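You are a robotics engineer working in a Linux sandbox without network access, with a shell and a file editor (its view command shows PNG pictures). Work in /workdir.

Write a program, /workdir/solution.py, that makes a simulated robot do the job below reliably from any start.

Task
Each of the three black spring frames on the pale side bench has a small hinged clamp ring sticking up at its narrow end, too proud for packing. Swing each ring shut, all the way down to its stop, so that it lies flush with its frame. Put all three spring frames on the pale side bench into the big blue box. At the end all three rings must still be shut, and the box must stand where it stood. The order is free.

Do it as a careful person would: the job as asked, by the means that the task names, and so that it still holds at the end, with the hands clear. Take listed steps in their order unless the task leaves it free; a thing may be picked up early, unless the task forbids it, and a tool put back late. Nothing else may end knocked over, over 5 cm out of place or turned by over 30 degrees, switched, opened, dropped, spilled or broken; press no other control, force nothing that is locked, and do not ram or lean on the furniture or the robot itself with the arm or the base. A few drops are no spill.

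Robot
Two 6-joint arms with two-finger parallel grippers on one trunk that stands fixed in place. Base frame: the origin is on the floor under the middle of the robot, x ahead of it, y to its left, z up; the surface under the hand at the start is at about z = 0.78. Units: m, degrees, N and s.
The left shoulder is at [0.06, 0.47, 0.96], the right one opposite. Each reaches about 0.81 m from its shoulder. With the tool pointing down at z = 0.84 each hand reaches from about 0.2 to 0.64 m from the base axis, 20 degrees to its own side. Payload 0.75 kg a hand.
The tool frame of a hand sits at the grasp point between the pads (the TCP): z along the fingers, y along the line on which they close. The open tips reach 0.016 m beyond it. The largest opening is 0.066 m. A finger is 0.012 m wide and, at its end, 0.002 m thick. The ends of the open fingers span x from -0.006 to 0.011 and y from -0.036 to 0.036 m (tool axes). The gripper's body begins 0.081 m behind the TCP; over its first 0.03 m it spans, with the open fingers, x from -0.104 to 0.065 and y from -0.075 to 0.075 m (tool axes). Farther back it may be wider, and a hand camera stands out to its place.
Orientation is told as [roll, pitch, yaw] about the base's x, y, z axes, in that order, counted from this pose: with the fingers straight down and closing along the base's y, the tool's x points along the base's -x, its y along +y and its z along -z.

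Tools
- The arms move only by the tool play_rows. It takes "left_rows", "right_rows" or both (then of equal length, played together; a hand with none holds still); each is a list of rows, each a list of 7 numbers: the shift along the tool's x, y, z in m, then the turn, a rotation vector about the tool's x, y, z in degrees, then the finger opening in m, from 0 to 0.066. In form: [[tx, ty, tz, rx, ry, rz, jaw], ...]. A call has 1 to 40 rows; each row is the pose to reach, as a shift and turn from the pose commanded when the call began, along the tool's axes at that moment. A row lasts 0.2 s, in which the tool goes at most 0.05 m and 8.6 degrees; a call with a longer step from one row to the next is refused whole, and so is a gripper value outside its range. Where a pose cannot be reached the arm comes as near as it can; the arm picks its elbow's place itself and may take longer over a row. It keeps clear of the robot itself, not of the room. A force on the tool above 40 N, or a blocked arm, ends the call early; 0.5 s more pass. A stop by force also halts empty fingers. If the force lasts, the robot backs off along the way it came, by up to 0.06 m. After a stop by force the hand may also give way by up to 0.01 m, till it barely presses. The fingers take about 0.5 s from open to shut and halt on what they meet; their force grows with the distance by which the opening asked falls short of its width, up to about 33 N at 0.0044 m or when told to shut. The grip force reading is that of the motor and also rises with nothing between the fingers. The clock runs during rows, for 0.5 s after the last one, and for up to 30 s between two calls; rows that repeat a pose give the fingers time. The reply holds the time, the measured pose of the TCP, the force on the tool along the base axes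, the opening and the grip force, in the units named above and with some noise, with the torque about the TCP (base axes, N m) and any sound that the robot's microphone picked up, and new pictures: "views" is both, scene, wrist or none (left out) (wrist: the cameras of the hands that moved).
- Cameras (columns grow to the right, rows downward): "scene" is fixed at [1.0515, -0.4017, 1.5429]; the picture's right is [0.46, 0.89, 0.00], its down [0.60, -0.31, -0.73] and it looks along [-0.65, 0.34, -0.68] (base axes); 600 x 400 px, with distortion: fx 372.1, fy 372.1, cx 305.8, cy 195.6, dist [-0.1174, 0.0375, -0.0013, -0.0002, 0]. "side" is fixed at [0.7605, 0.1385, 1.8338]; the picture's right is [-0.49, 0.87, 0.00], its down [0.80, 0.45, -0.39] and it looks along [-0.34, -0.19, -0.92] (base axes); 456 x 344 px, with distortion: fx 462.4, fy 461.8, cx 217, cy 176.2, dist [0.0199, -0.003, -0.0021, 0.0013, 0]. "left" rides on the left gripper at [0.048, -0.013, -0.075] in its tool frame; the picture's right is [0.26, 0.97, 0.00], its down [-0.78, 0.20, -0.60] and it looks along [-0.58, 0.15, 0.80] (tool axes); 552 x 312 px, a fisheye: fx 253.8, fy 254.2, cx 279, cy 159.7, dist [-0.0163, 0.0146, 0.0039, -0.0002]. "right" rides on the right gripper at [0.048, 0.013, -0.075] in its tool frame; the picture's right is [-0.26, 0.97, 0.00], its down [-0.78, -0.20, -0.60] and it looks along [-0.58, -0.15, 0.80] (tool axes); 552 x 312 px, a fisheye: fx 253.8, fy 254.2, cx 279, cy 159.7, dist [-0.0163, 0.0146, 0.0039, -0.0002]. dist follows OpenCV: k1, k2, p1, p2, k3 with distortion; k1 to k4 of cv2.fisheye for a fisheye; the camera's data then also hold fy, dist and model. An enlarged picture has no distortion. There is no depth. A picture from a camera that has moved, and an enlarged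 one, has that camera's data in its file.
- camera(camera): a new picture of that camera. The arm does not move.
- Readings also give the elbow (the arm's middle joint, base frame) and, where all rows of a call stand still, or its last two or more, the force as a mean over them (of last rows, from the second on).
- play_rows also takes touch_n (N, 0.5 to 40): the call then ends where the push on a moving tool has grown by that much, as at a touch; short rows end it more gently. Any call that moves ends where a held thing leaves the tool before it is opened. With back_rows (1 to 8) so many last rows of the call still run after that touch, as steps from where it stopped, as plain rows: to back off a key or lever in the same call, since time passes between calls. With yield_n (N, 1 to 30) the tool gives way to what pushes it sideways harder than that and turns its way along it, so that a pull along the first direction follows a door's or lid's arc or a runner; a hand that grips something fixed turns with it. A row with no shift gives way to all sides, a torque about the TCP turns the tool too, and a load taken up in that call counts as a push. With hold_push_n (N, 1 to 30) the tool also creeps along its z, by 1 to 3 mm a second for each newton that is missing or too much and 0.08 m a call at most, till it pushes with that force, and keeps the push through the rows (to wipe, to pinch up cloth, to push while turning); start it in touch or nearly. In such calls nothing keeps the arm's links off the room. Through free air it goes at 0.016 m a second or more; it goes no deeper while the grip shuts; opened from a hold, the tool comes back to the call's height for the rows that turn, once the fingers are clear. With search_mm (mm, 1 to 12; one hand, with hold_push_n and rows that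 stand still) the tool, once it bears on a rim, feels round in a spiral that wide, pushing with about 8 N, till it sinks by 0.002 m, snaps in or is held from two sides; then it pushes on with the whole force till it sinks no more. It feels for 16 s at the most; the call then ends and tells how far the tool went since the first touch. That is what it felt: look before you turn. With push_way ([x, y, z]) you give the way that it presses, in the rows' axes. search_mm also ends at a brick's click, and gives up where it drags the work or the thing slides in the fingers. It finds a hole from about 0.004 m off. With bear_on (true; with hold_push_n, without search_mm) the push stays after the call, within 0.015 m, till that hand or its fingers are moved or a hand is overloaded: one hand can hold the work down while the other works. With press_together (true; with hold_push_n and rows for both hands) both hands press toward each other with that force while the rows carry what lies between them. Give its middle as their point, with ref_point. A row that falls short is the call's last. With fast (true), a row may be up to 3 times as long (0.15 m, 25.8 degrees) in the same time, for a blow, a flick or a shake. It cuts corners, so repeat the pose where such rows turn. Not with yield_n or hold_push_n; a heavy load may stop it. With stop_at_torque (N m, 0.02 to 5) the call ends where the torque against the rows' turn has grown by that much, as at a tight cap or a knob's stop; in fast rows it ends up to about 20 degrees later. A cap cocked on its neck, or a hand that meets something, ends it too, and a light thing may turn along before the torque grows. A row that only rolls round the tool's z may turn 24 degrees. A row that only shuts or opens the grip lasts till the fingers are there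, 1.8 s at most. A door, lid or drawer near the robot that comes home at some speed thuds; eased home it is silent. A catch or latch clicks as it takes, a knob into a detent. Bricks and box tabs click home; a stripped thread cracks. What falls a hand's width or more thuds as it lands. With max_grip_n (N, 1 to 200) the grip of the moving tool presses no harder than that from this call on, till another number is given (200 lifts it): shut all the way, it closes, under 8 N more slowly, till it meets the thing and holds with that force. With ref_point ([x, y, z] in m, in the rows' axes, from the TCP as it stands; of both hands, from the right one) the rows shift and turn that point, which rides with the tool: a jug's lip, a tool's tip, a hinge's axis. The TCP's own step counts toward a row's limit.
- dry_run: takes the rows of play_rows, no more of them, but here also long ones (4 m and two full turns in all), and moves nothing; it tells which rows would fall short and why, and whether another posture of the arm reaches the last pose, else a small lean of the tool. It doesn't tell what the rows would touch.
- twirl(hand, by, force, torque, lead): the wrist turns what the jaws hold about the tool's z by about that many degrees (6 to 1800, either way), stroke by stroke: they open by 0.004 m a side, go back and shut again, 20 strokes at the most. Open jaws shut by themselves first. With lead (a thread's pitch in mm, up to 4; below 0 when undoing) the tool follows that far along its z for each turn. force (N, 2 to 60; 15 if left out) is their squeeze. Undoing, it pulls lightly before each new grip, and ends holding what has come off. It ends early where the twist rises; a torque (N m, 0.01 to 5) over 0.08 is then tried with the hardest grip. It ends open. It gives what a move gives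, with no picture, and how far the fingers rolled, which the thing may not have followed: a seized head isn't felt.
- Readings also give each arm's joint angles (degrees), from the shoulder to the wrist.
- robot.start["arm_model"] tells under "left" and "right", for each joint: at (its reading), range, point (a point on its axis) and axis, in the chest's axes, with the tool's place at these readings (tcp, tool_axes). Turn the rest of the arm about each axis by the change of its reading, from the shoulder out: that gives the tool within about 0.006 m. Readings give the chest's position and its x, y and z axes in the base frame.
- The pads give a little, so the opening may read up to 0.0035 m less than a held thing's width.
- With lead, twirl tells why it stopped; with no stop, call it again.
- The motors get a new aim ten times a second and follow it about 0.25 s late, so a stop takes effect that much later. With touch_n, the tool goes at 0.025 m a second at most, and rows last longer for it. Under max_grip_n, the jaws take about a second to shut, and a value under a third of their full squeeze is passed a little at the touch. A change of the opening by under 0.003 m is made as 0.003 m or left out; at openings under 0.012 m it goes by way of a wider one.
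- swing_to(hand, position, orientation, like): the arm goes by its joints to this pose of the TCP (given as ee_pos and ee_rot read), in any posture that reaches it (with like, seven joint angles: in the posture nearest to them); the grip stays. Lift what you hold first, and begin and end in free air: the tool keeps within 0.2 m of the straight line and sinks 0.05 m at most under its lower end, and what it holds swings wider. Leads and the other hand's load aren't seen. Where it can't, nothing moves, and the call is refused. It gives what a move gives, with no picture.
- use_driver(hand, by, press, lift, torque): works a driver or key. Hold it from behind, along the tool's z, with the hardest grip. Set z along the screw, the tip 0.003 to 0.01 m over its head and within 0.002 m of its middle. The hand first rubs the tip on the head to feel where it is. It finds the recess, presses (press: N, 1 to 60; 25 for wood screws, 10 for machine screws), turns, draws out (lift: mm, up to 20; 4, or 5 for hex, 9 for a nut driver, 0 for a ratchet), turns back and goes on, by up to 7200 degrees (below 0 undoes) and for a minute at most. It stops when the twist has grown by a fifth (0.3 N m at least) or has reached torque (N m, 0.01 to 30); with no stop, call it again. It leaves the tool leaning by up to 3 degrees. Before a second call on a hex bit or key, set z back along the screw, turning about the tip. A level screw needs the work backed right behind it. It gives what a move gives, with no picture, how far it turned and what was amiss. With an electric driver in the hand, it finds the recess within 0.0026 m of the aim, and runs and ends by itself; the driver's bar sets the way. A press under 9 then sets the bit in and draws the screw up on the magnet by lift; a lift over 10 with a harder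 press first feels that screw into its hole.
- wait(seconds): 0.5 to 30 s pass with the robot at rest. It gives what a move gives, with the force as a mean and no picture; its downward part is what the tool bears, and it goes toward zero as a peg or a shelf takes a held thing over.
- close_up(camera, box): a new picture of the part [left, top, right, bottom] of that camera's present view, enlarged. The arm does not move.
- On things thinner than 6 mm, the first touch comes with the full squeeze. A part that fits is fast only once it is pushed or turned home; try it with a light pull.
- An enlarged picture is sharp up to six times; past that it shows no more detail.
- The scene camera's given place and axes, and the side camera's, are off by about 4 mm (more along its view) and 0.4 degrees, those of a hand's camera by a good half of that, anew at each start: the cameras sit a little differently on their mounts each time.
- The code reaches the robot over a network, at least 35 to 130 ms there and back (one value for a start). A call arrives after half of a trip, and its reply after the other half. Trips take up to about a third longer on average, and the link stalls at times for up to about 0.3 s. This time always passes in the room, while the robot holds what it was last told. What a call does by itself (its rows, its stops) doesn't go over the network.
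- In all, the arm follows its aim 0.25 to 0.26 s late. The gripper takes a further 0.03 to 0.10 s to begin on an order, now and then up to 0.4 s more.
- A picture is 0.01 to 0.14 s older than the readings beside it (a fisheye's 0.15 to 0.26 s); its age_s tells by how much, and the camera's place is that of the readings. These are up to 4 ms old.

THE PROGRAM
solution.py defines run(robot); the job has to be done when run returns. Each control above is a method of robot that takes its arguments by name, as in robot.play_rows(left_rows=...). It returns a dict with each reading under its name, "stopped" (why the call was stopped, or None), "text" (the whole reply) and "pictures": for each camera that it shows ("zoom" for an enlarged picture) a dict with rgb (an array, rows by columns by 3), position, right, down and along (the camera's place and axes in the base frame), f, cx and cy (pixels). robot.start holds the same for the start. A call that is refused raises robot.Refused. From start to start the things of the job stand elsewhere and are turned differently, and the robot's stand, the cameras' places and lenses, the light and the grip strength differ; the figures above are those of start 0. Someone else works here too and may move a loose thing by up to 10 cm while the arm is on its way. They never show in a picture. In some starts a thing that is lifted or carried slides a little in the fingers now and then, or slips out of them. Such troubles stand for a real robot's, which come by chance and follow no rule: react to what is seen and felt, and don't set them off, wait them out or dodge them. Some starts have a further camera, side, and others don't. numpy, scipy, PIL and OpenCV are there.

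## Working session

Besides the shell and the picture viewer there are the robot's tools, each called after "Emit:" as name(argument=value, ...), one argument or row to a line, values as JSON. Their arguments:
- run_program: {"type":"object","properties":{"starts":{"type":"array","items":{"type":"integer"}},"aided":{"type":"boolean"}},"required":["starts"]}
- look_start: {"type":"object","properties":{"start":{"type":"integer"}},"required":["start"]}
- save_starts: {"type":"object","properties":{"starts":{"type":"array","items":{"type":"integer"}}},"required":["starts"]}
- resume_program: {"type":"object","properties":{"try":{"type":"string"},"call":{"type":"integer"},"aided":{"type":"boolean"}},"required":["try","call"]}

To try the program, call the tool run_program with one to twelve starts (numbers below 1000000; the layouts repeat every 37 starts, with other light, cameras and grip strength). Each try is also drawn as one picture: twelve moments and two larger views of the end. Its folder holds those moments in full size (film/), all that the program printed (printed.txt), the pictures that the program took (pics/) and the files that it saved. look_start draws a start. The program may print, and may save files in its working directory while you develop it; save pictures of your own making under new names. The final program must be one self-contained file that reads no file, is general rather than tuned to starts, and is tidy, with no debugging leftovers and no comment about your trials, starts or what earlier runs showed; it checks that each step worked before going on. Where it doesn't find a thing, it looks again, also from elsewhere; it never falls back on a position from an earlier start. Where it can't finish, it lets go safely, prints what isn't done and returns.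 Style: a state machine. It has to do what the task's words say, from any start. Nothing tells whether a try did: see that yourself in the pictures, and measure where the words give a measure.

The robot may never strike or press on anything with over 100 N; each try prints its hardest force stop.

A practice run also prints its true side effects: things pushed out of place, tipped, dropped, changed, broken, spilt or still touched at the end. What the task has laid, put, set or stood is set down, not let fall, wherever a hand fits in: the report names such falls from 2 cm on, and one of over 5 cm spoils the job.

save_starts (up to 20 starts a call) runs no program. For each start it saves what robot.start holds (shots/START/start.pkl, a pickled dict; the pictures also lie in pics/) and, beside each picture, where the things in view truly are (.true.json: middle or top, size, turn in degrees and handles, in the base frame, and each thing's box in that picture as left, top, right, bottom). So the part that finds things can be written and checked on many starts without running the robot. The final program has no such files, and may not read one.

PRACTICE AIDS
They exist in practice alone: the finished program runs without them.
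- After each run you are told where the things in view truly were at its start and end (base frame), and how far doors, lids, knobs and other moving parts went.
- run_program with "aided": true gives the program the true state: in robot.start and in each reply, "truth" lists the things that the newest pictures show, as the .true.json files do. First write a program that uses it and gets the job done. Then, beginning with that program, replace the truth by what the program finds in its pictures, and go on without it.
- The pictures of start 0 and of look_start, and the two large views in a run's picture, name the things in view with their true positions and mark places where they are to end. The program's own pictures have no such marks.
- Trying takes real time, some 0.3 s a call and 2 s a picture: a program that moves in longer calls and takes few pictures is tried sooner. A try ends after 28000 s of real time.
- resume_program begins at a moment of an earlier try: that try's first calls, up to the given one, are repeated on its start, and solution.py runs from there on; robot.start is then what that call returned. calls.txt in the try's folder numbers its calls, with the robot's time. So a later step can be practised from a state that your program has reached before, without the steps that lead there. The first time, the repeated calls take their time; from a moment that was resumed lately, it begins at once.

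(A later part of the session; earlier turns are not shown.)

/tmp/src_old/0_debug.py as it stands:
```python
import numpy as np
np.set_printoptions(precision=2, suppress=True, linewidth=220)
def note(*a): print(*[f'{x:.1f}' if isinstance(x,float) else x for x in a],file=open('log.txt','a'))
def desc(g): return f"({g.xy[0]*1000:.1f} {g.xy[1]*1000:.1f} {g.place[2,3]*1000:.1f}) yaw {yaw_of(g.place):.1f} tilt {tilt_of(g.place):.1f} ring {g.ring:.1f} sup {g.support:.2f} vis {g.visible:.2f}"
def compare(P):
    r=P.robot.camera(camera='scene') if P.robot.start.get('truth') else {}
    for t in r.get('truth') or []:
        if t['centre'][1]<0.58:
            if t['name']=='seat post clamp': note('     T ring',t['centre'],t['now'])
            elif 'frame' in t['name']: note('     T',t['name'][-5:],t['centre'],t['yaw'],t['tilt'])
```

View /workdir/runs/020_start22/film.png

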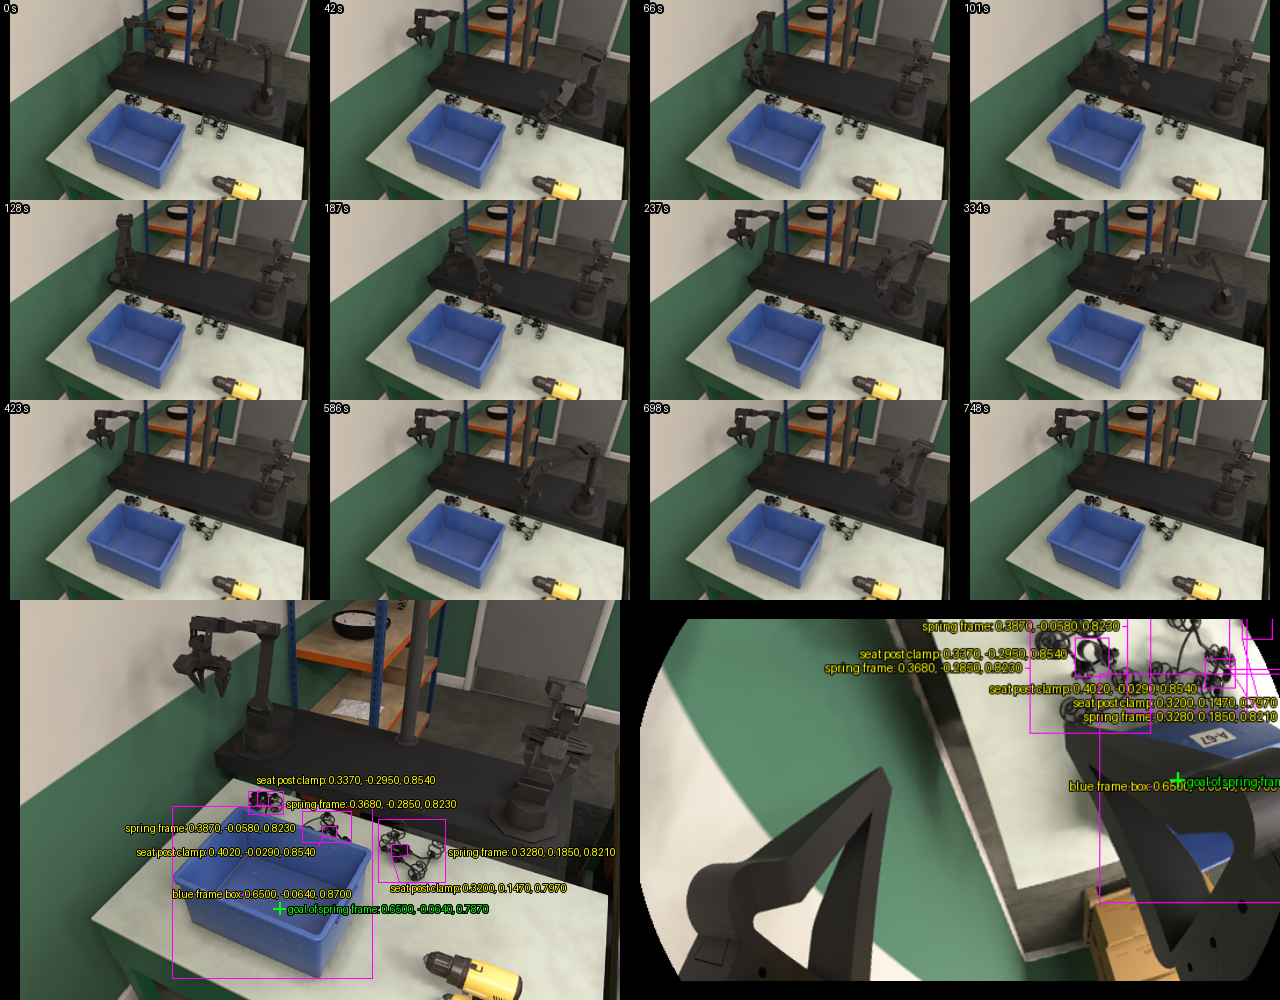

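```bash
cd /workdir && ./build.sh && wc -l src/*.py && cat build.sh && cat src/0_debug.py src/a_geom.py src/b_vision.py
```

```text
1644 solution.py
   17 src/0_debug.py
  163 src/a_geom.py
  274 src/b_vision.py
   85 src/c_box.py
   66 src/d_arm.py
   97 src/d_survey.py
  149 src/e_control.py
  198 src/f_room.py
  136 src/g_plan.py
  459 src/h_job.py
 1644 total
#!/bin/bash
cd /workdir && cat src/*.py "$@" > solution.py && python -m py_compile solution.py && wc -l solution.py
import numpy as np, time as _t
np.set_printoptions(precision=2, suppress=True, linewidth=220)
_T0=_t.time()
def note(*a): print(*[f'{x:.1f}' if isinstance(x,float) else x for x in a],file=open('log.txt','a'))
def clock(): return f"wall {_t.time()-_T0:.0f} cpu {_t.process_time():.0f} at {_t.strftime('%H:%M:%S')}"
def desc(g): return f"({g.xy[0]*1000:.1f} {g.xy[1]*1000:.1f} {g.place[2,3]*1000:.1f}) yaw {yaw_of(g.place):.1f} tilt {tilt_of(g.place):.1f} ring {g.ring:.1f} sup {g.support:.2f} vis {g.visible:.2f}"
_N=[0]
def true_things(r):
    out=''
    for t in r.get('truth') or []:
        if t['centre'][1]<0.58:
            c=' '.join(f'{1000*v:.0f}' for v in t['centre'])
            if t['name']=='seat post clamp': out+=f" ring {t['now']}|"
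            elif 'frame' in t['name']: out+=f" {t['name'][-3:]} {c} y{t['yaw']:.0f} t{t['tilt']}|"
    if out==_N[0]: return 'same'
    _N[0]=out
    return out
import itertools
from contextlib import suppress
from dataclasses import dataclass, field
from functools import cached_property

import cv2
import numpy as np
from scipy.interpolate import PchipInterpolator
from scipy.linalg import block_diag
from scipy.ndimage import map_coordinates
from scipy.spatial import ConvexHull, cKDTree
from scipy.spatial.transform import Rotation

MM = 0.001
BENCH_Z = 0.78
TOOL_DOWN = np.diag([-1.0, 1.0, -1.0])


# ---------------------------------------------------------------- poses

def pose(position=(0, 0, 0), rotation=np.eye(3)):
    """A 4 x 4 pose, or an array of them."""
    matrix = np.zeros((*np.broadcast_shapes(np.shape(position)[:-1], rotation.shape[:-2]), 4, 4))
    matrix[..., :3, :3], matrix[..., :3, 3], matrix[..., 3, 3] = rotation, position, 1
    return matrix


def about(axis, radians):
    """The rotation about axis 0, 1 or 2 for one angle or an array of them."""
    i, j = (axis + 1) % 3, (axis + 2) % 3
    matrix = np.zeros((*np.shape(radians), 3, 3))
    matrix[..., axis, axis] = 1
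    matrix[..., i, i] = matrix[..., j, j] = np.cos(radians)
    matrix[..., j, i], matrix[..., i, j] = np.sin(radians), -np.sin(radians)
    return matrix


def turn(axes, degrees):
    return Rotation.from_euler(axes, degrees, degrees=True).as_matrix()


def upright(x, y, yaw, z=BENCH_Z):
    return pose(np.stack(np.broadcast_arrays(x, y, z), axis=-1), about(2, np.radians(yaw)))


def inverse(matrix):
    return np.linalg.inv(matrix)


def apply(matrix, points):
    """Points carried by one pose, or by each of an array of poses."""
    origin = matrix[:3, 3] if matrix.ndim == 2 else matrix[..., None, :3, 3]
    return np.asarray(points) @ np.swapaxes(matrix[..., :3, :3], -1, -2) + origin


def raised(matrix, height):
    return pose((0, 0, height)) @ matrix


def rotation_vector(rotation):
    return Rotation.from_matrix(rotation).as_rotvec(degrees=True)


def from_vector(degrees):
    return Rotation.from_rotvec(degrees, degrees=True).as_matrix()


def yaw_of(matrix):
    return np.degrees(np.arctan2(matrix[..., 1, 0] - matrix[..., 0, 1], matrix[..., 0, 0] + matrix[..., 1, 1]))


def tilt_of(matrix):
    return np.degrees(np.arccos(np.clip(matrix[..., 2, 2], -1, 1)))


def wrap(degrees):
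    return (degrees + 180) % 360 - 180


def gap(a, b):
    """Distance and angle between two poses."""
    return (np.linalg.norm(a[:3, 3] - b[:3, 3]),
            np.linalg.norm(rotation_vector(a[:3, :3].T @ b[:3, :3])))


def blend(a, b, share):
    change = rotation_vector(a[:3, :3].T @ b[:3, :3])
    return pose(a[:3, 3] + share * (b[:3, 3] - a[:3, 3]), a[:3, :3] @ from_vector(share * change))


def polyline(corners, spacing):
    corners = np.asarray(corners, float)
    return np.vstack([np.linspace(a, b, int(np.linalg.norm(b - a) / spacing) + 2)
                      for a, b in zip(corners, corners[1:])])


# ---------------------------------------------------------------- the spring frame
# Its own axes: x along the hinge, y toward the narrow end, z up from its feet.
# The shape is a union of small spheres, rows of (x, y, z, radius).

PIVOT = np.array([0.0, 14.0, 74.0]) * MM
RING_UP = 85.0
SPRINGS = np.array([[33.1, 59.3], [-33.1, 59.3], [55.1, -59.1], [-55.1, -59.1]]) * MM
SPRING_PHASES = (141, 316, 90, 267)
COIL_TURNS = (0, 0.5, 0.75, 1, 1.25, 1.5, 2, 2.5, 3, 3.25, 3.5, 3.75, 4, 4.5)
COIL_RADII = (5.9, 5.9, 8.0, 13.5, 17.7, 19.6, 21.1, 21.4, 20.9, 19.4, 15.6, 8.9, 5.9, 5.7)
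COIL_HEIGHTS = (1.0, 1.0, 1.0, 2.8, 6.0, 11.0, 22.6, 34.9, 46.6, 51.8, 55.4, 57.1, 56.5, 55.6)
RAIL = np.array([[47.0, -62.0, 64.1], [23.6, -38.7, 67.7], [22.6, -13.8, 70.8],
                 [22.8, 32.5, 70.4], [25.8, 58.2, 61.6]])


def spheres(centres, radius):
    return np.c_[centres, np.full(len(centres), radius)] * MM


def circle(radius, start=0, end=360, spacing=1.5):
    angles = np.radians(np.arange(start, end, np.degrees(spacing / radius)))
    return radius * np.c_[np.cos(angles), np.sin(angles)]


def body_shape():
    parts = []
    turns = np.linspace(0, COIL_TURNS[-1], 300)
    radii = PchipInterpolator(COIL_TURNS, COIL_RADII)(turns)
    heights = PchipInterpolator(COIL_TURNS, COIL_HEIGHTS)(turns)
    for (x, y), phase in zip(SPRINGS / MM, SPRING_PHASES):
        angles = 2 * np.pi * turns + np.radians(phase)
        parts.append(spheres(np.c_[x + radii * np.cos(angles), y + radii * np.sin(angles), heights], 2))
        for radius, z in ((8.0, 64.1), (4.0, 65.5), (4.5, 60.0)):
            cap = circle(radius) + (x, y)
            parts.append(spheres(np.c_[cap, np.full(len(cap), z)], 2))
    across = np.linspace(-1, 1, 70)
    parts.append(spheres(np.c_[47 * across, 10.9 * across ** 2 - 66, np.full(70, 59.6)], 2))
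    parts.append(spheres(polyline([(-29, 64.2, 60.6), (29, 64.2, 60.6)], 1.5), 2))
    parts.append(spheres(polyline([(-38, 14, 74), (38, 14, 74)], 2), 4))
    for side in (-1, 1):
        parts.append(spheres(polyline(RAIL * (side, 1, 1), 1.5), 2.8))
        for x in (21.5, 23.9):
            parts.append(spheres(polyline([(side * x, -5, 70.7), (side * x, 29, 70.5)], 2), 4))
        for x, radius in ((14.5, 11.8), (17.5, 11.8), (20.5, 11.8), (23.5, 11.8), (26.5, 11.8),
                          (28.5, 9.5), (31, 5.3), (33.5, 5.3), (36, 5.3), (39.2, 1.9)):
            disc = circle(radius, spacing=2) + PIVOT[1:] / MM
            parts.append(spheres(np.c_[np.full(len(disc), side * x), disc], 2))
    return np.vstack(parts)


def ring_shape():
    """The shut ring, counted from the pivot."""
    band = circle(13.9, -55, 235, 1.2) + (0, 21.6)
    lugs = polyline([(9.3, -8), (9.3, 10)], 1.5)
    outline = np.vstack([band, lugs, lugs * (-1, 1)])
    return np.vstack([spheres(np.c_[outline, np.full(len(outline), z)], 1)
                      for z in np.linspace(-9.3, 9.3, 13)])


BODY, RING = body_shape(), ring_shape()
RADII = np.r_[BODY[:, 3], RING[:, 3]]
RADIUS_GROUPS = [np.flatnonzero(RADII == radius) for radius in np.unique(RADII)]


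def frame_points(ring_angle):
    return np.vstack([BODY[:, :3], RING[:, :3] @ turn("x", ring_angle).T + PIVOT])


# ---------------------------------------------------------------- pictures

class View:
    """One picture with its camera."""

    def __init__(self, picture):
        self.rgb = np.asarray(picture["rgb"])
        self.size = np.array(self.rgb.shape[1::-1])
        self.pose = pose(picture["position"], np.c_[picture["right"], picture["down"], picture["along"]])
        self.focal = np.array([picture["f"], picture.get("fy", picture["f"])])
        self.centre = np.array([picture["cx"], picture["cy"]])
        self.fisheye = picture.get("model") == "fisheye"
        self.dist = picture.get("dist", np.zeros(5))

    def project(self, points):
        """Pixels of these points, and the pixels per metre at each."""
        local = (np.atleast_2d(points) - self.pose[:3, 3]) @ self.pose[:3, :3]
        distance = np.linalg.norm(local, axis=1)
        if self.fisheye:
            off_axis = np.hypot(local[:, 0], local[:, 1]) + 1e-12
            angle = np.arctan2(off_axis, local[:, 2])
            bent = angle * np.polyval([*self.dist[3::-1], 1], np.minimum(angle, 1.6) ** 2)
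            flat = local[:, :2] * (bent / off_axis)[:, None]
            scale = self.focal[0] / distance
        else:
            depth = np.maximum(local[:, 2], 1e-3)
            x, y = local[:, 0] / depth, local[:, 1] / depth
            k1, k2, p1, p2, k3 = self.dist
            r2 = np.minimum(x * x + y * y, 2.0)
            gain = 1 + r2 * (k1 + r2 * (k2 + r2 * k3))
            flat = np.c_[x * gain + 2 * p1 * x * y + p2 * (r2 + 2 * x * x),
                         y * gain + p1 * (r2 + 2 * y * y) + 2 * p2 * x * y]
            scale = self.focal[0] * np.sqrt(distance / depth) / depth
        return flat * self.focal + self.centre, scale

    def shows(self, pixels, border=0):
        return np.all((pixels >= border) & (pixels <= self.size - 1 - border), axis=1)

    def sample(self, image, pixels, outside=0.0):
        values = np.full(len(pixels), outside, np.float32)
        seen = self.shows(pixels)
        columns, rows = np.round(pixels[seen]).astype(int).T
        values[seen] = image[rows, columns]
        return values

    @cached_property
    def brightness(self):
        return cv2.GaussianBlur(self.rgb.max(axis=2).astype(np.float32), (0, 0), 0.6)

    def darkness(self, width):
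        """How much darker than its surroundings each thin thing is (0 to 1), and where that tells."""
        width = int(np.clip(width, 7, 121)) | 1
        kernel = cv2.getStructuringElement(cv2.MORPH_ELLIPSE, (width, width))
        ground = cv2.morphologyEx(self.brightness, cv2.MORPH_CLOSE, kernel)
        lit = ground > 0.45 * np.percentile(ground, 85)
        return np.clip((1 - self.brightness / (ground + 1)) / 0.6, 0, 1) * lit, lit

    @cached_property
    def edges(self):
        """Sub-pixel outline points of dark things, with normals toward the bright side."""
        window = np.ones((7, 7), np.uint8)
        high, low = cv2.dilate(self.brightness, window), cv2.erode(self.brightness, window)
        level = self.brightness - (high + low) / 2
        strong = (low < 0.6 * high) & (high - low > 0.2 * np.percentile(self.brightness, 85))
        return crossings(level, strong, self.brightness)

    @cached_property
    def blueness(self):
        """Excess of blue over green with the colour cast taken out, and that as a share of both."""
        _, green, blue = cv2.split(cv2.GaussianBlur(self.rgb.astype(np.float32), (0, 0), 0.8))
        pale = green >= np.percentile(green, 90)
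        green *= np.clip(np.median(blue[pale] / (green[pale] + 1)), 0.8, 1.12)
        return blue - green, (blue - green) / (blue + green + 16)

    @cached_property
    def blue_edges(self):
        """Sub-pixel outline points of blue things, with normals toward the blue side."""
        excess, share = self.blueness
        window = np.ones((7, 7), np.uint8)
        level = excess - (cv2.dilate(excess, window) + cv2.erode(excess, window)) / 2
        return crossings(level, (cv2.dilate(share, window) > 0.11) & (cv2.erode(share, window) < 0.06), excess)


def crossings(level, allowed, image):
    """Where level changes sign, and the direction in which image rises there."""
    slope = np.dstack([cv2.Sobel(image, cv2.CV_32F, 1, 0), cv2.Sobel(image, cv2.CV_32F, 0, 1)])
    points, normals = [], []
    for step, here, there in (((0, 1), level[:-1, :-1], level[1:, :-1]),
                              ((1, 0), level[:-1, :-1], level[:-1, 1:])):
        rows, columns = np.nonzero((here * there < 0) & allowed[:-1, :-1])
        share = here[rows, columns] / (here[rows, columns] - there[rows, columns])
        points.append(np.c_[columns, rows] + share[:, None] * step)
        normals.append(slope[rows, columns] + slope[rows + step[1], columns + step[0]])
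    normals = np.vstack(normals)
    return np.vstack(points), normals / (np.linalg.norm(normals, axis=1, keepdims=True) + 1e-9)


MIDDLE = np.array([0, 0, 0.05])


def nudged(place, change):
    """A thing's pose shifted by change[:3] and turned by change[3:6] about its middle."""
    centre = apply(place, MIDDLE)
    rotation = from_vector(change[3:6])
    return pose(centre + change[:3] - rotation @ centre, rotation) @ place


def change_between(a, b):
    return np.r_[apply(b, MIDDLE) - apply(a, MIDDLE), rotation_vector(b[:3, :3] @ a[:3, :3].T)]


def fitting_step(slopes, error, gate, change, freedom):
    """A robust Gauss-Newton step, and the covariance that the picture leaves of the pose."""
    weighted = slopes / (1 + (2 * error / gate) ** 2)
    firmness = weighted @ slopes.T
    step = np.linalg.solve(firmness / gate ** 2 + np.diag(freedom ** -2.0),
                           weighted @ error / gate ** 2 + change / freedom ** 2)
    vague = np.diag(np.repeat([0.3, 60], 3) ** -2.0)
    return step, np.linalg.inv(firmness[:6, :6] * min(1, 100 / (len(error) + 1)) + vague)


# ---------------------------------------------------------------- finding frames

FREE_FIT = np.array([0.03, 0.03, 0.03, 6, 6, 10, 20])
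KNOWN_RING_FIT = np.array([0.03, 0.03, 0.03, 6, 6, 10, 0.1])
STANDING_FIT = np.array([0.03, 0.03, 0.002, 0.3, 0.3, 10, 20])
PROBES = BODY[np.unique(np.round(BODY[:, :3] / 0.008), axis=0, return_index=True)[1], :3]


@dataclass
class Sighting:
    place: np.ndarray
    ring: float
    support: float = 0.0    # share of the visible outline that lies on an edge of the picture
    visible: float = 0.0    # share of the outline that can be seen at all
    spread: np.ndarray = None

    @property
    def xy(self):
        return apply(self.place, PIVOT * (0, 0, 1))[:2]

    @property
    def sure(self):
        return self.support > 0.5 and self.visible > 0.25


def search_frames(view, low, high, count, floor=BENCH_Z):
    """The likeliest poses of standing frames whose middles lie between two corners."""
    pitch, rim, layer = 0.003, 36, 0.008
    xs, ys = (np.arange(a - rim * pitch, b + rim * pitch, pitch) for a, b in zip(low, high))
    grid = np.stack(np.meshgrid(xs, ys, indexing="ij"), axis=-1).reshape(-1, 2)
    nearest = np.clip(view.pose[:2, 3], low, high)
    dark, _ = view.darkness(0.04 * view.project([*nearest, floor + 0.07])[1][0])
    layers = []
    for z in np.arange(0, 0.092, layer):
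        pixels, _ = view.project(np.c_[grid, np.full(len(grid), floor + z)])
        plan = view.sample(dark, pixels).reshape(len(xs), len(ys))
        layers.append(cv2.GaussianBlur(plan, (0, 0), 0.9) - 0.9 * cv2.GaussianBlur(plan, (0, 0), 6))
    shape = np.array([len(xs), len(ys)]) - 2 * rim
    best, best_yaw = np.full(shape, -1.0, np.float32), np.zeros(shape)
    for yaw in range(0, 360, 5):
        cells = np.round(PROBES @ turn("z", yaw).T / (pitch, pitch, layer)).astype(int) + (rim, rim, 0)
        score = np.zeros(shape, np.float32)
        for i, j, k in cells:
            score += layers[k][i:i + shape[0], j:j + shape[1]]
        best_yaw[score > best] = yaw
        best = np.maximum(best, score)
    found = []
    for _ in range(count):
        i, j = np.unravel_index(np.argmax(best), shape)
        if best[i, j] < 0.04 * len(PROBES):
            break
        found.append(upright(xs[i + rim], ys[j + rim], best_yaw[i, j], floor))
        best[max(i - 8, 0):i + 9, max(j - 8, 0):j + 9] = -1
    return found


def nearest_spheres(pixels, radii, points):
    """For each point its distance from the frame's outline and the sphere that forms it there."""
    distance, index = np.full(len(points), np.inf), np.zeros(len(points), int)
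    for group in RADIUS_GROUPS:
        reach, member = cKDTree(pixels[group]).query(points)
        reach -= radii[group[member]]
        closer = reach < distance
        distance[closer], index[closer] = reach[closer], group[member[closer]]
    return distance, index


def silhouette(view, place, ring, part=slice(None)):
    pixels, scale = view.project(apply(place, frame_points(ring)[part]))
    mask = np.zeros(view.rgb.shape[:2], np.uint8)
    seen = view.shows(pixels, -20)
    for (u, v), radius in zip(np.round(pixels[seen] * 16), (scale * RADII[part])[seen] * 16):
        cv2.circle(mask, (int(u), int(v)), int(radius), 1, -1, cv2.LINE_8, 4)
    return mask


def fit_frame(view, place, ring, freedom=FREE_FIT, gates=(8, 8, 6, 6, 5, 4, 4, 3, 3, 2, 2, 1.5, 1.5, 1.2)):
    """Moves the model till its outline lies on the picture's edges."""
    def model(change, index=slice(None)):
        local = frame_points(ring + change[6])[index]
        pixels, scale = view.project(apply(nudged(place, change), local))
        return pixels, scale * RADII[index]

    change, steps = np.zeros(7), np.diag([1e-4] * 3 + [0.05] * 4)
    pixels, _ = model(change)
    per_mm = view.project(apply(place, MIDDLE))[1][0] * MM
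    points, normals = view.edges
    near = cKDTree(pixels[::5]).query(points)[0] < 20 * per_mm
    thin = max(1, near.sum() // 2000)
    points, normals = points[near][::thin], normals[near][::thin]
    if len(points) < 60:
        return Sighting(place, ring)
    for gate in gates:
        gate = max(gate * per_mm, 1.2)
        pixels, radii = model(change)
        error, index = nearest_spheres(pixels, radii, points)
        outward = points - pixels[index]
        facing = np.sum(outward * normals, axis=1) > 0.5 * np.linalg.norm(outward, axis=1)
        used = facing & (np.abs(error) < gate)
        error, index, targets = error[used], index[used], points[used]
        slopes = []
        for step in steps:
            pixels, radii = model(change + step, index)
            slopes.append((np.linalg.norm(targets - pixels, axis=1) - radii - error) / step.sum())
        step, spread = fitting_step(np.array(slopes), error, gate, change, freedom)
        change -= 1.3 * step
    place, ring = nudged(place, change), ring + change[6]
    return Sighting(place, ring, *judge(view, place, ring), spread)


def judge(view, place, ring):
    mask = silhouette(view, place, ring).astype(np.float32)
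    soft = cv2.GaussianBlur(mask, (0, 0), 0.7)
    outline, inward = crossings(soft - 0.5, np.ones(mask.shape, bool), soft)
    pixels, scale = view.project(apply(place, PROBES))
    _, lit = view.darkness(0.04 * scale.mean())
    clear = view.sample(cv2.erode(lit.astype(np.uint8), np.ones((5, 5))), outline) > 0
    points, normals = view.edges
    if clear.sum() < 60 or not len(points):
        return 0.0, 0.0
    distance, index = cKDTree(points).query(outline[clear])
    met = (distance < max(1.3, 0.8 * MM * scale.mean())) & (np.sum(normals[index] * inward[clear], axis=1) < -0.5)
    return met.mean(), clear.mean() * view.shows(pixels).mean()


def ring_angle(view, place):
    """The ring's angle that best explains the dark pixels round the hinge."""
    dark, lit = view.darkness(0.05 * view.project(apply(place, PIVOT))[1][0])
    evidence = (dark - 0.5) * lit * (1 - silhouette(view, place, 0, slice(len(BODY))))
    angles = np.arange(-4, 105, 6.0)
    scores = [np.sum(evidence * silhouette(view, place, angle, slice(len(BODY), None))) for angle in angles]
    return angles[np.argmax(scores)]


def sight_frame(view, guess, ring):
    """Pose and ring angle of a frame that is within a centimetre or so of the guess."""
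    rough = fit_frame(view, guess, ring)
    if rough.support < 0.35:
        return rough
    return fit_frame(view, rough.place, ring_angle(view, rough.place), FREE_FIT, (3, 2, 2, 1.5, 1.5, 1.2, 1, 1))


def sight_frames(view, low, high, count, floor=BENCH_Z):
    """All frames that this picture shows between two corners, the surest first."""
    found = []
    for guess in search_frames(view, low, high, 3 * count + 1, floor):
        if len(found) < count and all(np.linalg.norm(guess[:2, 3] - other.xy) > 0.08 for other in found):
            sighting = sight_frame(view, guess, RING_UP)
            if sighting.sure and sighting.support > 0.62:
                found.append(sighting)
    return found
```

```bash
cd /workdir && cat src/c_box.py src/d_arm.py src/d_survey.py
```

```text
# ---------------------------------------------------------------- finding the box
# Its own axes: x along the long sides, z up from the bench.

BOX_OUTER, BOX_INNER, BOX_BASE = np.array([[0.2, 0.15], [0.185, 0.135], [0.184, 0.134]])
BOX_FLOOR, BOX_LIP, BOX_RIM = 0.007, 0.168, 0.18
CORNERS = np.array([[1, 1], [-1, 1], [-1, -1], [1, -1], [1, 1]])


def box_loop(half, z, corner=0.0):
    """Points along the four level edges at this height, and the direction of the edge at each."""
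    points, ways = [], []
    for a, b in zip(CORNERS * half, CORNERS[1:] * half):
        way = (b - a) / np.linalg.norm(b - a)
        points.append(polyline([a + corner * way, b - corner * way], 0.004))
        ways.append(np.tile(way, (len(points[-1]), 1)))
    points, ways = np.vstack(points), np.vstack(ways)
    return np.c_[points, np.full(len(points), z)], np.c_[ways, np.zeros(len(ways))]


BOX_LOOPS = ((BOX_OUTER, BOX_RIM), (BOX_OUTER, BOX_LIP), (BOX_BASE, 0.0))
BOX_EDGES, BOX_WAYS = map(np.vstack, zip(*(box_loop(half, z, 0.025) for half, z in BOX_LOOPS)))


def search_box(view):
    """The pose in which the box's rim and base cover the most blue."""
    pitch, rim = 0.006, 44
    xs, ys = np.arange(0.15, 1.15, pitch), np.arange(-0.75, 0.75, pitch)
    grid = np.stack(np.meshgrid(xs, ys, indexing="ij"), axis=-1).reshape(-1, 2)
    blue = np.clip(view.blueness[1] / 0.06 - 1, -1, 1)
    best, found = 0.3, None
    plans = [view.sample(blue, view.project(np.c_[grid, np.full(len(grid), BENCH_Z + z)])[0])
             .reshape(len(xs), len(ys)) for z in (BOX_RIM, 0)]
    for yaw in range(0, 180, 3):
        score = 0
        for plan, half in zip(plans, (BOX_OUTER, BOX_BASE)):
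            cells = np.round(box_loop(half - pitch, 0)[0] @ turn("z", yaw).T / pitch).astype(int) + rim
            kernel = np.zeros((2 * rim + 1, 2 * rim + 1), np.float32)
            kernel[cells[:, 0], cells[:, 1]] = 1
            score += cv2.filter2D(plan, -1, kernel / kernel.sum() / 2, borderType=cv2.BORDER_CONSTANT)
        if score.max() > best:
            i, j = np.unravel_index(np.argmax(score), score.shape)
            best, found = score.max(), upright(xs[i], ys[j], yaw)
    return found


def box_outline(view, place):
    """Those of the box's edge points that lie on its outline in this picture, with inward normals."""
    mask = np.zeros(view.rgb.shape[:2], np.uint8)
    for half, z in (*BOX_LOOPS, *((BOX_BASE, z) for z in np.arange(0.004, BOX_LIP, 0.008))):
        pixels, _ = view.project(apply(place, box_loop(half, z)[0]))
        cv2.fillPoly(mask, [np.round(pixels * 16).astype(np.int32)], 1, cv2.LINE_8, 4)
    pixels, _ = view.project(apply(place, BOX_EDGES))
    along = view.project(apply(place, BOX_EDGES + MM * BOX_WAYS))[0] - pixels
    normals = along[:, ::-1] * (1, -1) / np.linalg.norm(along, axis=1, keepdims=True)
    side = view.sample(mask, pixels + 1.6 * normals) - view.sample(mask, pixels - 1.6 * normals)
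    kept = (side != 0) & view.shows(pixels, 4)
    return BOX_EDGES[kept], (normals * side[:, None])[kept]


def sight_box(view, place, freedom=FREE_FIT[:6], gates=(25, 20, 15, 10, 7, 5, 3, 2, 2)):
    """Moves the box's model till its outline lies on the picture's blue edges."""
    points, normals = view.blue_edges
    if len(points) < 100:
        return Sighting(place, 0)
    tree = cKDTree(np.c_[points, 25 * normals])
    change, steps = np.zeros(6), np.diag([1e-4] * 3 + [0.05] * 3)
    for gate in gates:
        model, inward = box_outline(view, nudged(place, change))
        if len(model) < 30:
            return Sighting(place, 0)
        pixels, scale = view.project(apply(nudged(place, change), model))
        gate = max(gate * MM * scale.mean(), 1.2)
        index = tree.query(np.c_[pixels, 25 * inward])[1]
        used = (np.linalg.norm(pixels - points[index], axis=1) < gate + 1) & \
               (np.sum(inward * normals[index], axis=1) > 0.9)
        error = np.sum((pixels - points[index]) * inward, axis=1)
        slopes = np.array([np.sum((view.project(apply(nudged(place, change + step), model))[0] - pixels) * inward,
                                  axis=1) / step.sum() for step in steps])
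        step, spread = fitting_step(slopes[:, used], error[used], gate, change, freedom)
        change -= step
    bare = view.sample(view.blueness[1], pixels + 4 * inward) > 0.06
    hidden = ~bare & (view.sample(view.brightness, pixels + 4 * inward) < 0.45 * np.percentile(view.brightness, 90))
    return Sighting(nudged(place, change), 0, used.sum() / max((~hidden).sum(), 1), (~hidden).sum() / 350, 4 * spread)

# ---------------------------------------------------------------- the arms

OPEN = 0.066
ELBOW_OFFSET = 11.23
JOINT_HIGH = np.array([120, 66, 165, 150, 121, 168])
JOINT_LOW = np.array([-120, -60, 46, -150, 14, -168])
LIFTING_LOW = np.array([-120, -60, 57, -150, 14, -168])      # to lift a frame
STRETCHED_LOW = np.array([-120, -60, 23, -150, 14, -168])    # only to reach into the box


def slack(joints, low=JOINT_LOW):
    """How many degrees the joints keep from their limits."""
    return np.minimum(joints - low, JOINT_HIGH - joints).min(axis=-1)


class Linkage:
    """Kinematics of one arm. Joints: swing, shoulder, elbow, forearm roll, wrist bend, wrist roll.
    Each truly stands at its reading plus its offset."""

    def __init__(self, model, chest, offsets=np.zeros(6)):
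        self.offsets = offsets
        shoulder, elbow, wrist = (np.array(model["point"][k]) for k in (1, 3, 5))
        self.shoulder = shoulder + chest
        self.upper = np.linalg.norm(elbow - shoulder)
        self.fore = np.linalg.norm(wrist - elbow)
        self.hand = np.linalg.norm(model["tcp"] - wrist)

    def solve(self, tools):
        """The joints for one tool pose or an array of them; out of reach, the elbow is beyond its limit."""
        axes = tools[..., :3, :3]
        x, y, z = np.moveaxis(tools[..., :3, 3] - self.hand * axes[..., 2] - self.shoulder, -1, 0)
        bend = (x * x + y * y + z * z - self.upper ** 2 - self.fore ** 2) / (2 * self.upper * self.fore)
        bend = np.maximum(np.arccos(np.clip(bend, -1, 1)), np.radians(STRETCHED_LOW[2] - ELBOW_OFFSET - 4))
        lean = np.arctan2(np.hypot(x, y), z) - np.arctan2(self.fore * np.sin(bend),
                                                          self.upper + self.fore * np.cos(bend))
        swing = np.arctan2(y, x)
        wrist = np.swapaxes(about(2, swing) @ about(1, lean + bend), -1, -2) @ axes
        joints = np.degrees(np.stack([swing, lean, bend, np.arctan2(wrist[..., 1, 2], wrist[..., 0, 2]),
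                                      np.arccos(np.clip(wrist[..., 2, 2], -1, 1)),
                                      np.arctan2(wrist[..., 2, 1], -wrist[..., 2, 0])], axis=-1))
        return joints + (0, -ELBOW_OFFSET, ELBOW_OFFSET, 0, 0, 0) - self.offsets

    def chain(self, joints):
        """Poses of forearm and wrist, both at the wrist's axis, and of the tool."""
        swing, shoulder, elbow, roll, bend, spin = np.moveaxis(np.radians(joints + self.offsets), -1, 0)
        upper = about(2, swing) @ about(1, shoulder + np.radians(ELBOW_OFFSET))
        fore = about(2, swing) @ about(1, shoulder + elbow) @ about(2, roll)
        wrist = fore @ about(1, bend)
        centre = self.shoulder + self.upper * upper[..., 2] + self.fore * fore[..., 2]
        return (pose(centre, fore), pose(centre, wrist),
                pose(centre + self.hand * wrist[..., 2], wrist @ about(2, spin)))

    def tool(self, joints):
        return self.chain(joints)[2]

    def with_shoulder(self, joints, shoulder, point):
        """Nearly the same posture at another shoulder angle, with a point in the tool's axes kept in place."""
        marks = point + np.vstack([np.zeros(3), 0.01 * np.eye(3), -0.01 * np.eye(3)])
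        wanted, steps = apply(self.tool(joints), marks), np.delete(np.eye(6), 1, axis=0)
        joints = np.r_[joints[0], shoulder, joints[2:]]
        for _ in range(3):
            misses = apply(self.tool(np.vstack([joints, joints + 0.1 * steps])), marks) - wanted
            slopes = (misses[1:] - misses[0]).reshape(5, -1) / 0.1
            joints -= np.linalg.lstsq(slopes.T, misses[0].ravel(), rcond=None)[0] @ steps
        return joints


# ---------------------------------------------------------------- where things truly are

ARM_ERRORS = np.r_[1, 0.8, 0.8, 3, 2, 5, np.full(3, 2.5 * MM), np.full(3, 0.2)]
SIGHT_ERRORS = np.repeat([0.5 * MM, 0.25], 3)
ROUGH, LOST = np.array([0.01, 0.01, 3]), np.array([0.1, 0.1, 60])


class Survey:
    """A Kalman filter over each arm's errors (joint offsets, camera mount) and each thing's x, y, yaw."""

    def __init__(self):
        self.state, self.spread = np.zeros(0), np.zeros((0, 0))

    def enter(self, errors):
        index = len(self.state) + np.arange(len(errors))
        self.state = np.r_[self.state, np.zeros(len(errors))]
        self.spread = np.pad(self.spread, (0, len(errors)))
        self.loosen(index, errors)
        return index

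    def loosen(self, index, errors):
        self.spread[index, index] += errors ** 2

    def weigh(self, index, misfit, noise):
        """Takes in a misfit, a function of these states, unless it is too unlikely."""
        start, prior = self.state[index], self.spread[np.ix_(index, index)]
        steps, guess = np.diag(np.sqrt(np.diag(prior)) / 100), start
        for _ in range(3):
            error = misfit(guess)
            slopes = np.array([(misfit(guess + step) - error) / step.sum() for step in steps]).T
            error -= slopes @ (guess - start)
            weight = np.linalg.inv(slopes @ prior @ slopes.T + noise)
            gain = self.spread[:, index] @ slopes.T @ weight
            guess = start - gain[index] @ error
        self.surprise = error @ weight @ error
        if self.surprise > 30:
            return False
        self.state -= gain @ error
        self.spread -= gain @ slopes @ self.spread[index]
        self.spread = (self.spread + self.spread.T) / 2
        return True


class Thing:
    """Something that stands upright at a known height."""

    def __init__(self, survey, place, errors):
        self.survey, self.index, self.z = survey, survey.enter(errors), BENCH_Z
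        survey.state[self.index] = *place[:2, 3], yaw_of(place)

    @property
    def place(self):
        return upright(*self.survey.state[self.index], self.z)

    def moved_to(self, place):
        self.survey.loosen(self.index, LOST)
        self.survey.state[self.index], self.z = (*place[:2, 3], yaw_of(place)), place[2, 3]

    def seen(self, view, sighting):
        """Takes in a sighting by a hand's camera; tells whether it fits a standing thing."""
        def misfit(state):
            expected = view.pose @ inverse(view.camera_for(state[:-3])) @ upright(*state[-3:], self.z)
            return change_between(expected, sighting.place)

        distance = gap(view.pose, sighting.place)[0]
        noise = sighting.spread + np.diag(SIGHT_ERRORS ** 2) * max(1, distance / 0.25) ** 2
        index = np.r_[view.index, self.index]
        if self.survey.weigh(index, misfit, noise):
            return True
        self.survey.loosen(self.index, LOST)
        return self.survey.weigh(index, misfit, noise) or self.survey.weigh(index, misfit, 16 * noise)


class Frame(Thing):
    def __init__(self, survey, place):
        super().__init__(survey, place, LOST)
        self.ring, self.presses, self.shut = RING_UP, 0, False
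        self.boxed, self.bare = False, False    # bare: in the box, with nothing on top


class HandView(View):
    """A picture of a hand's camera, placed as the survey has it."""

    def __init__(self, picture, arm):
        super().__init__(picture)
        self.index, self.linkage, self.joints = arm.index, arm.as_read, arm.joints
        self.mount = inverse(self.linkage.tool(self.joints)) @ self.pose
        self.survey = arm.survey
        self.refresh()

    def camera_for(self, errors):
        return self.linkage.tool(self.joints + errors[:6]) @ pose(errors[6:9], from_vector(errors[9:])) @ self.mount

    def refresh(self):
        self.pose = self.camera_for(self.survey.state[self.index])
```

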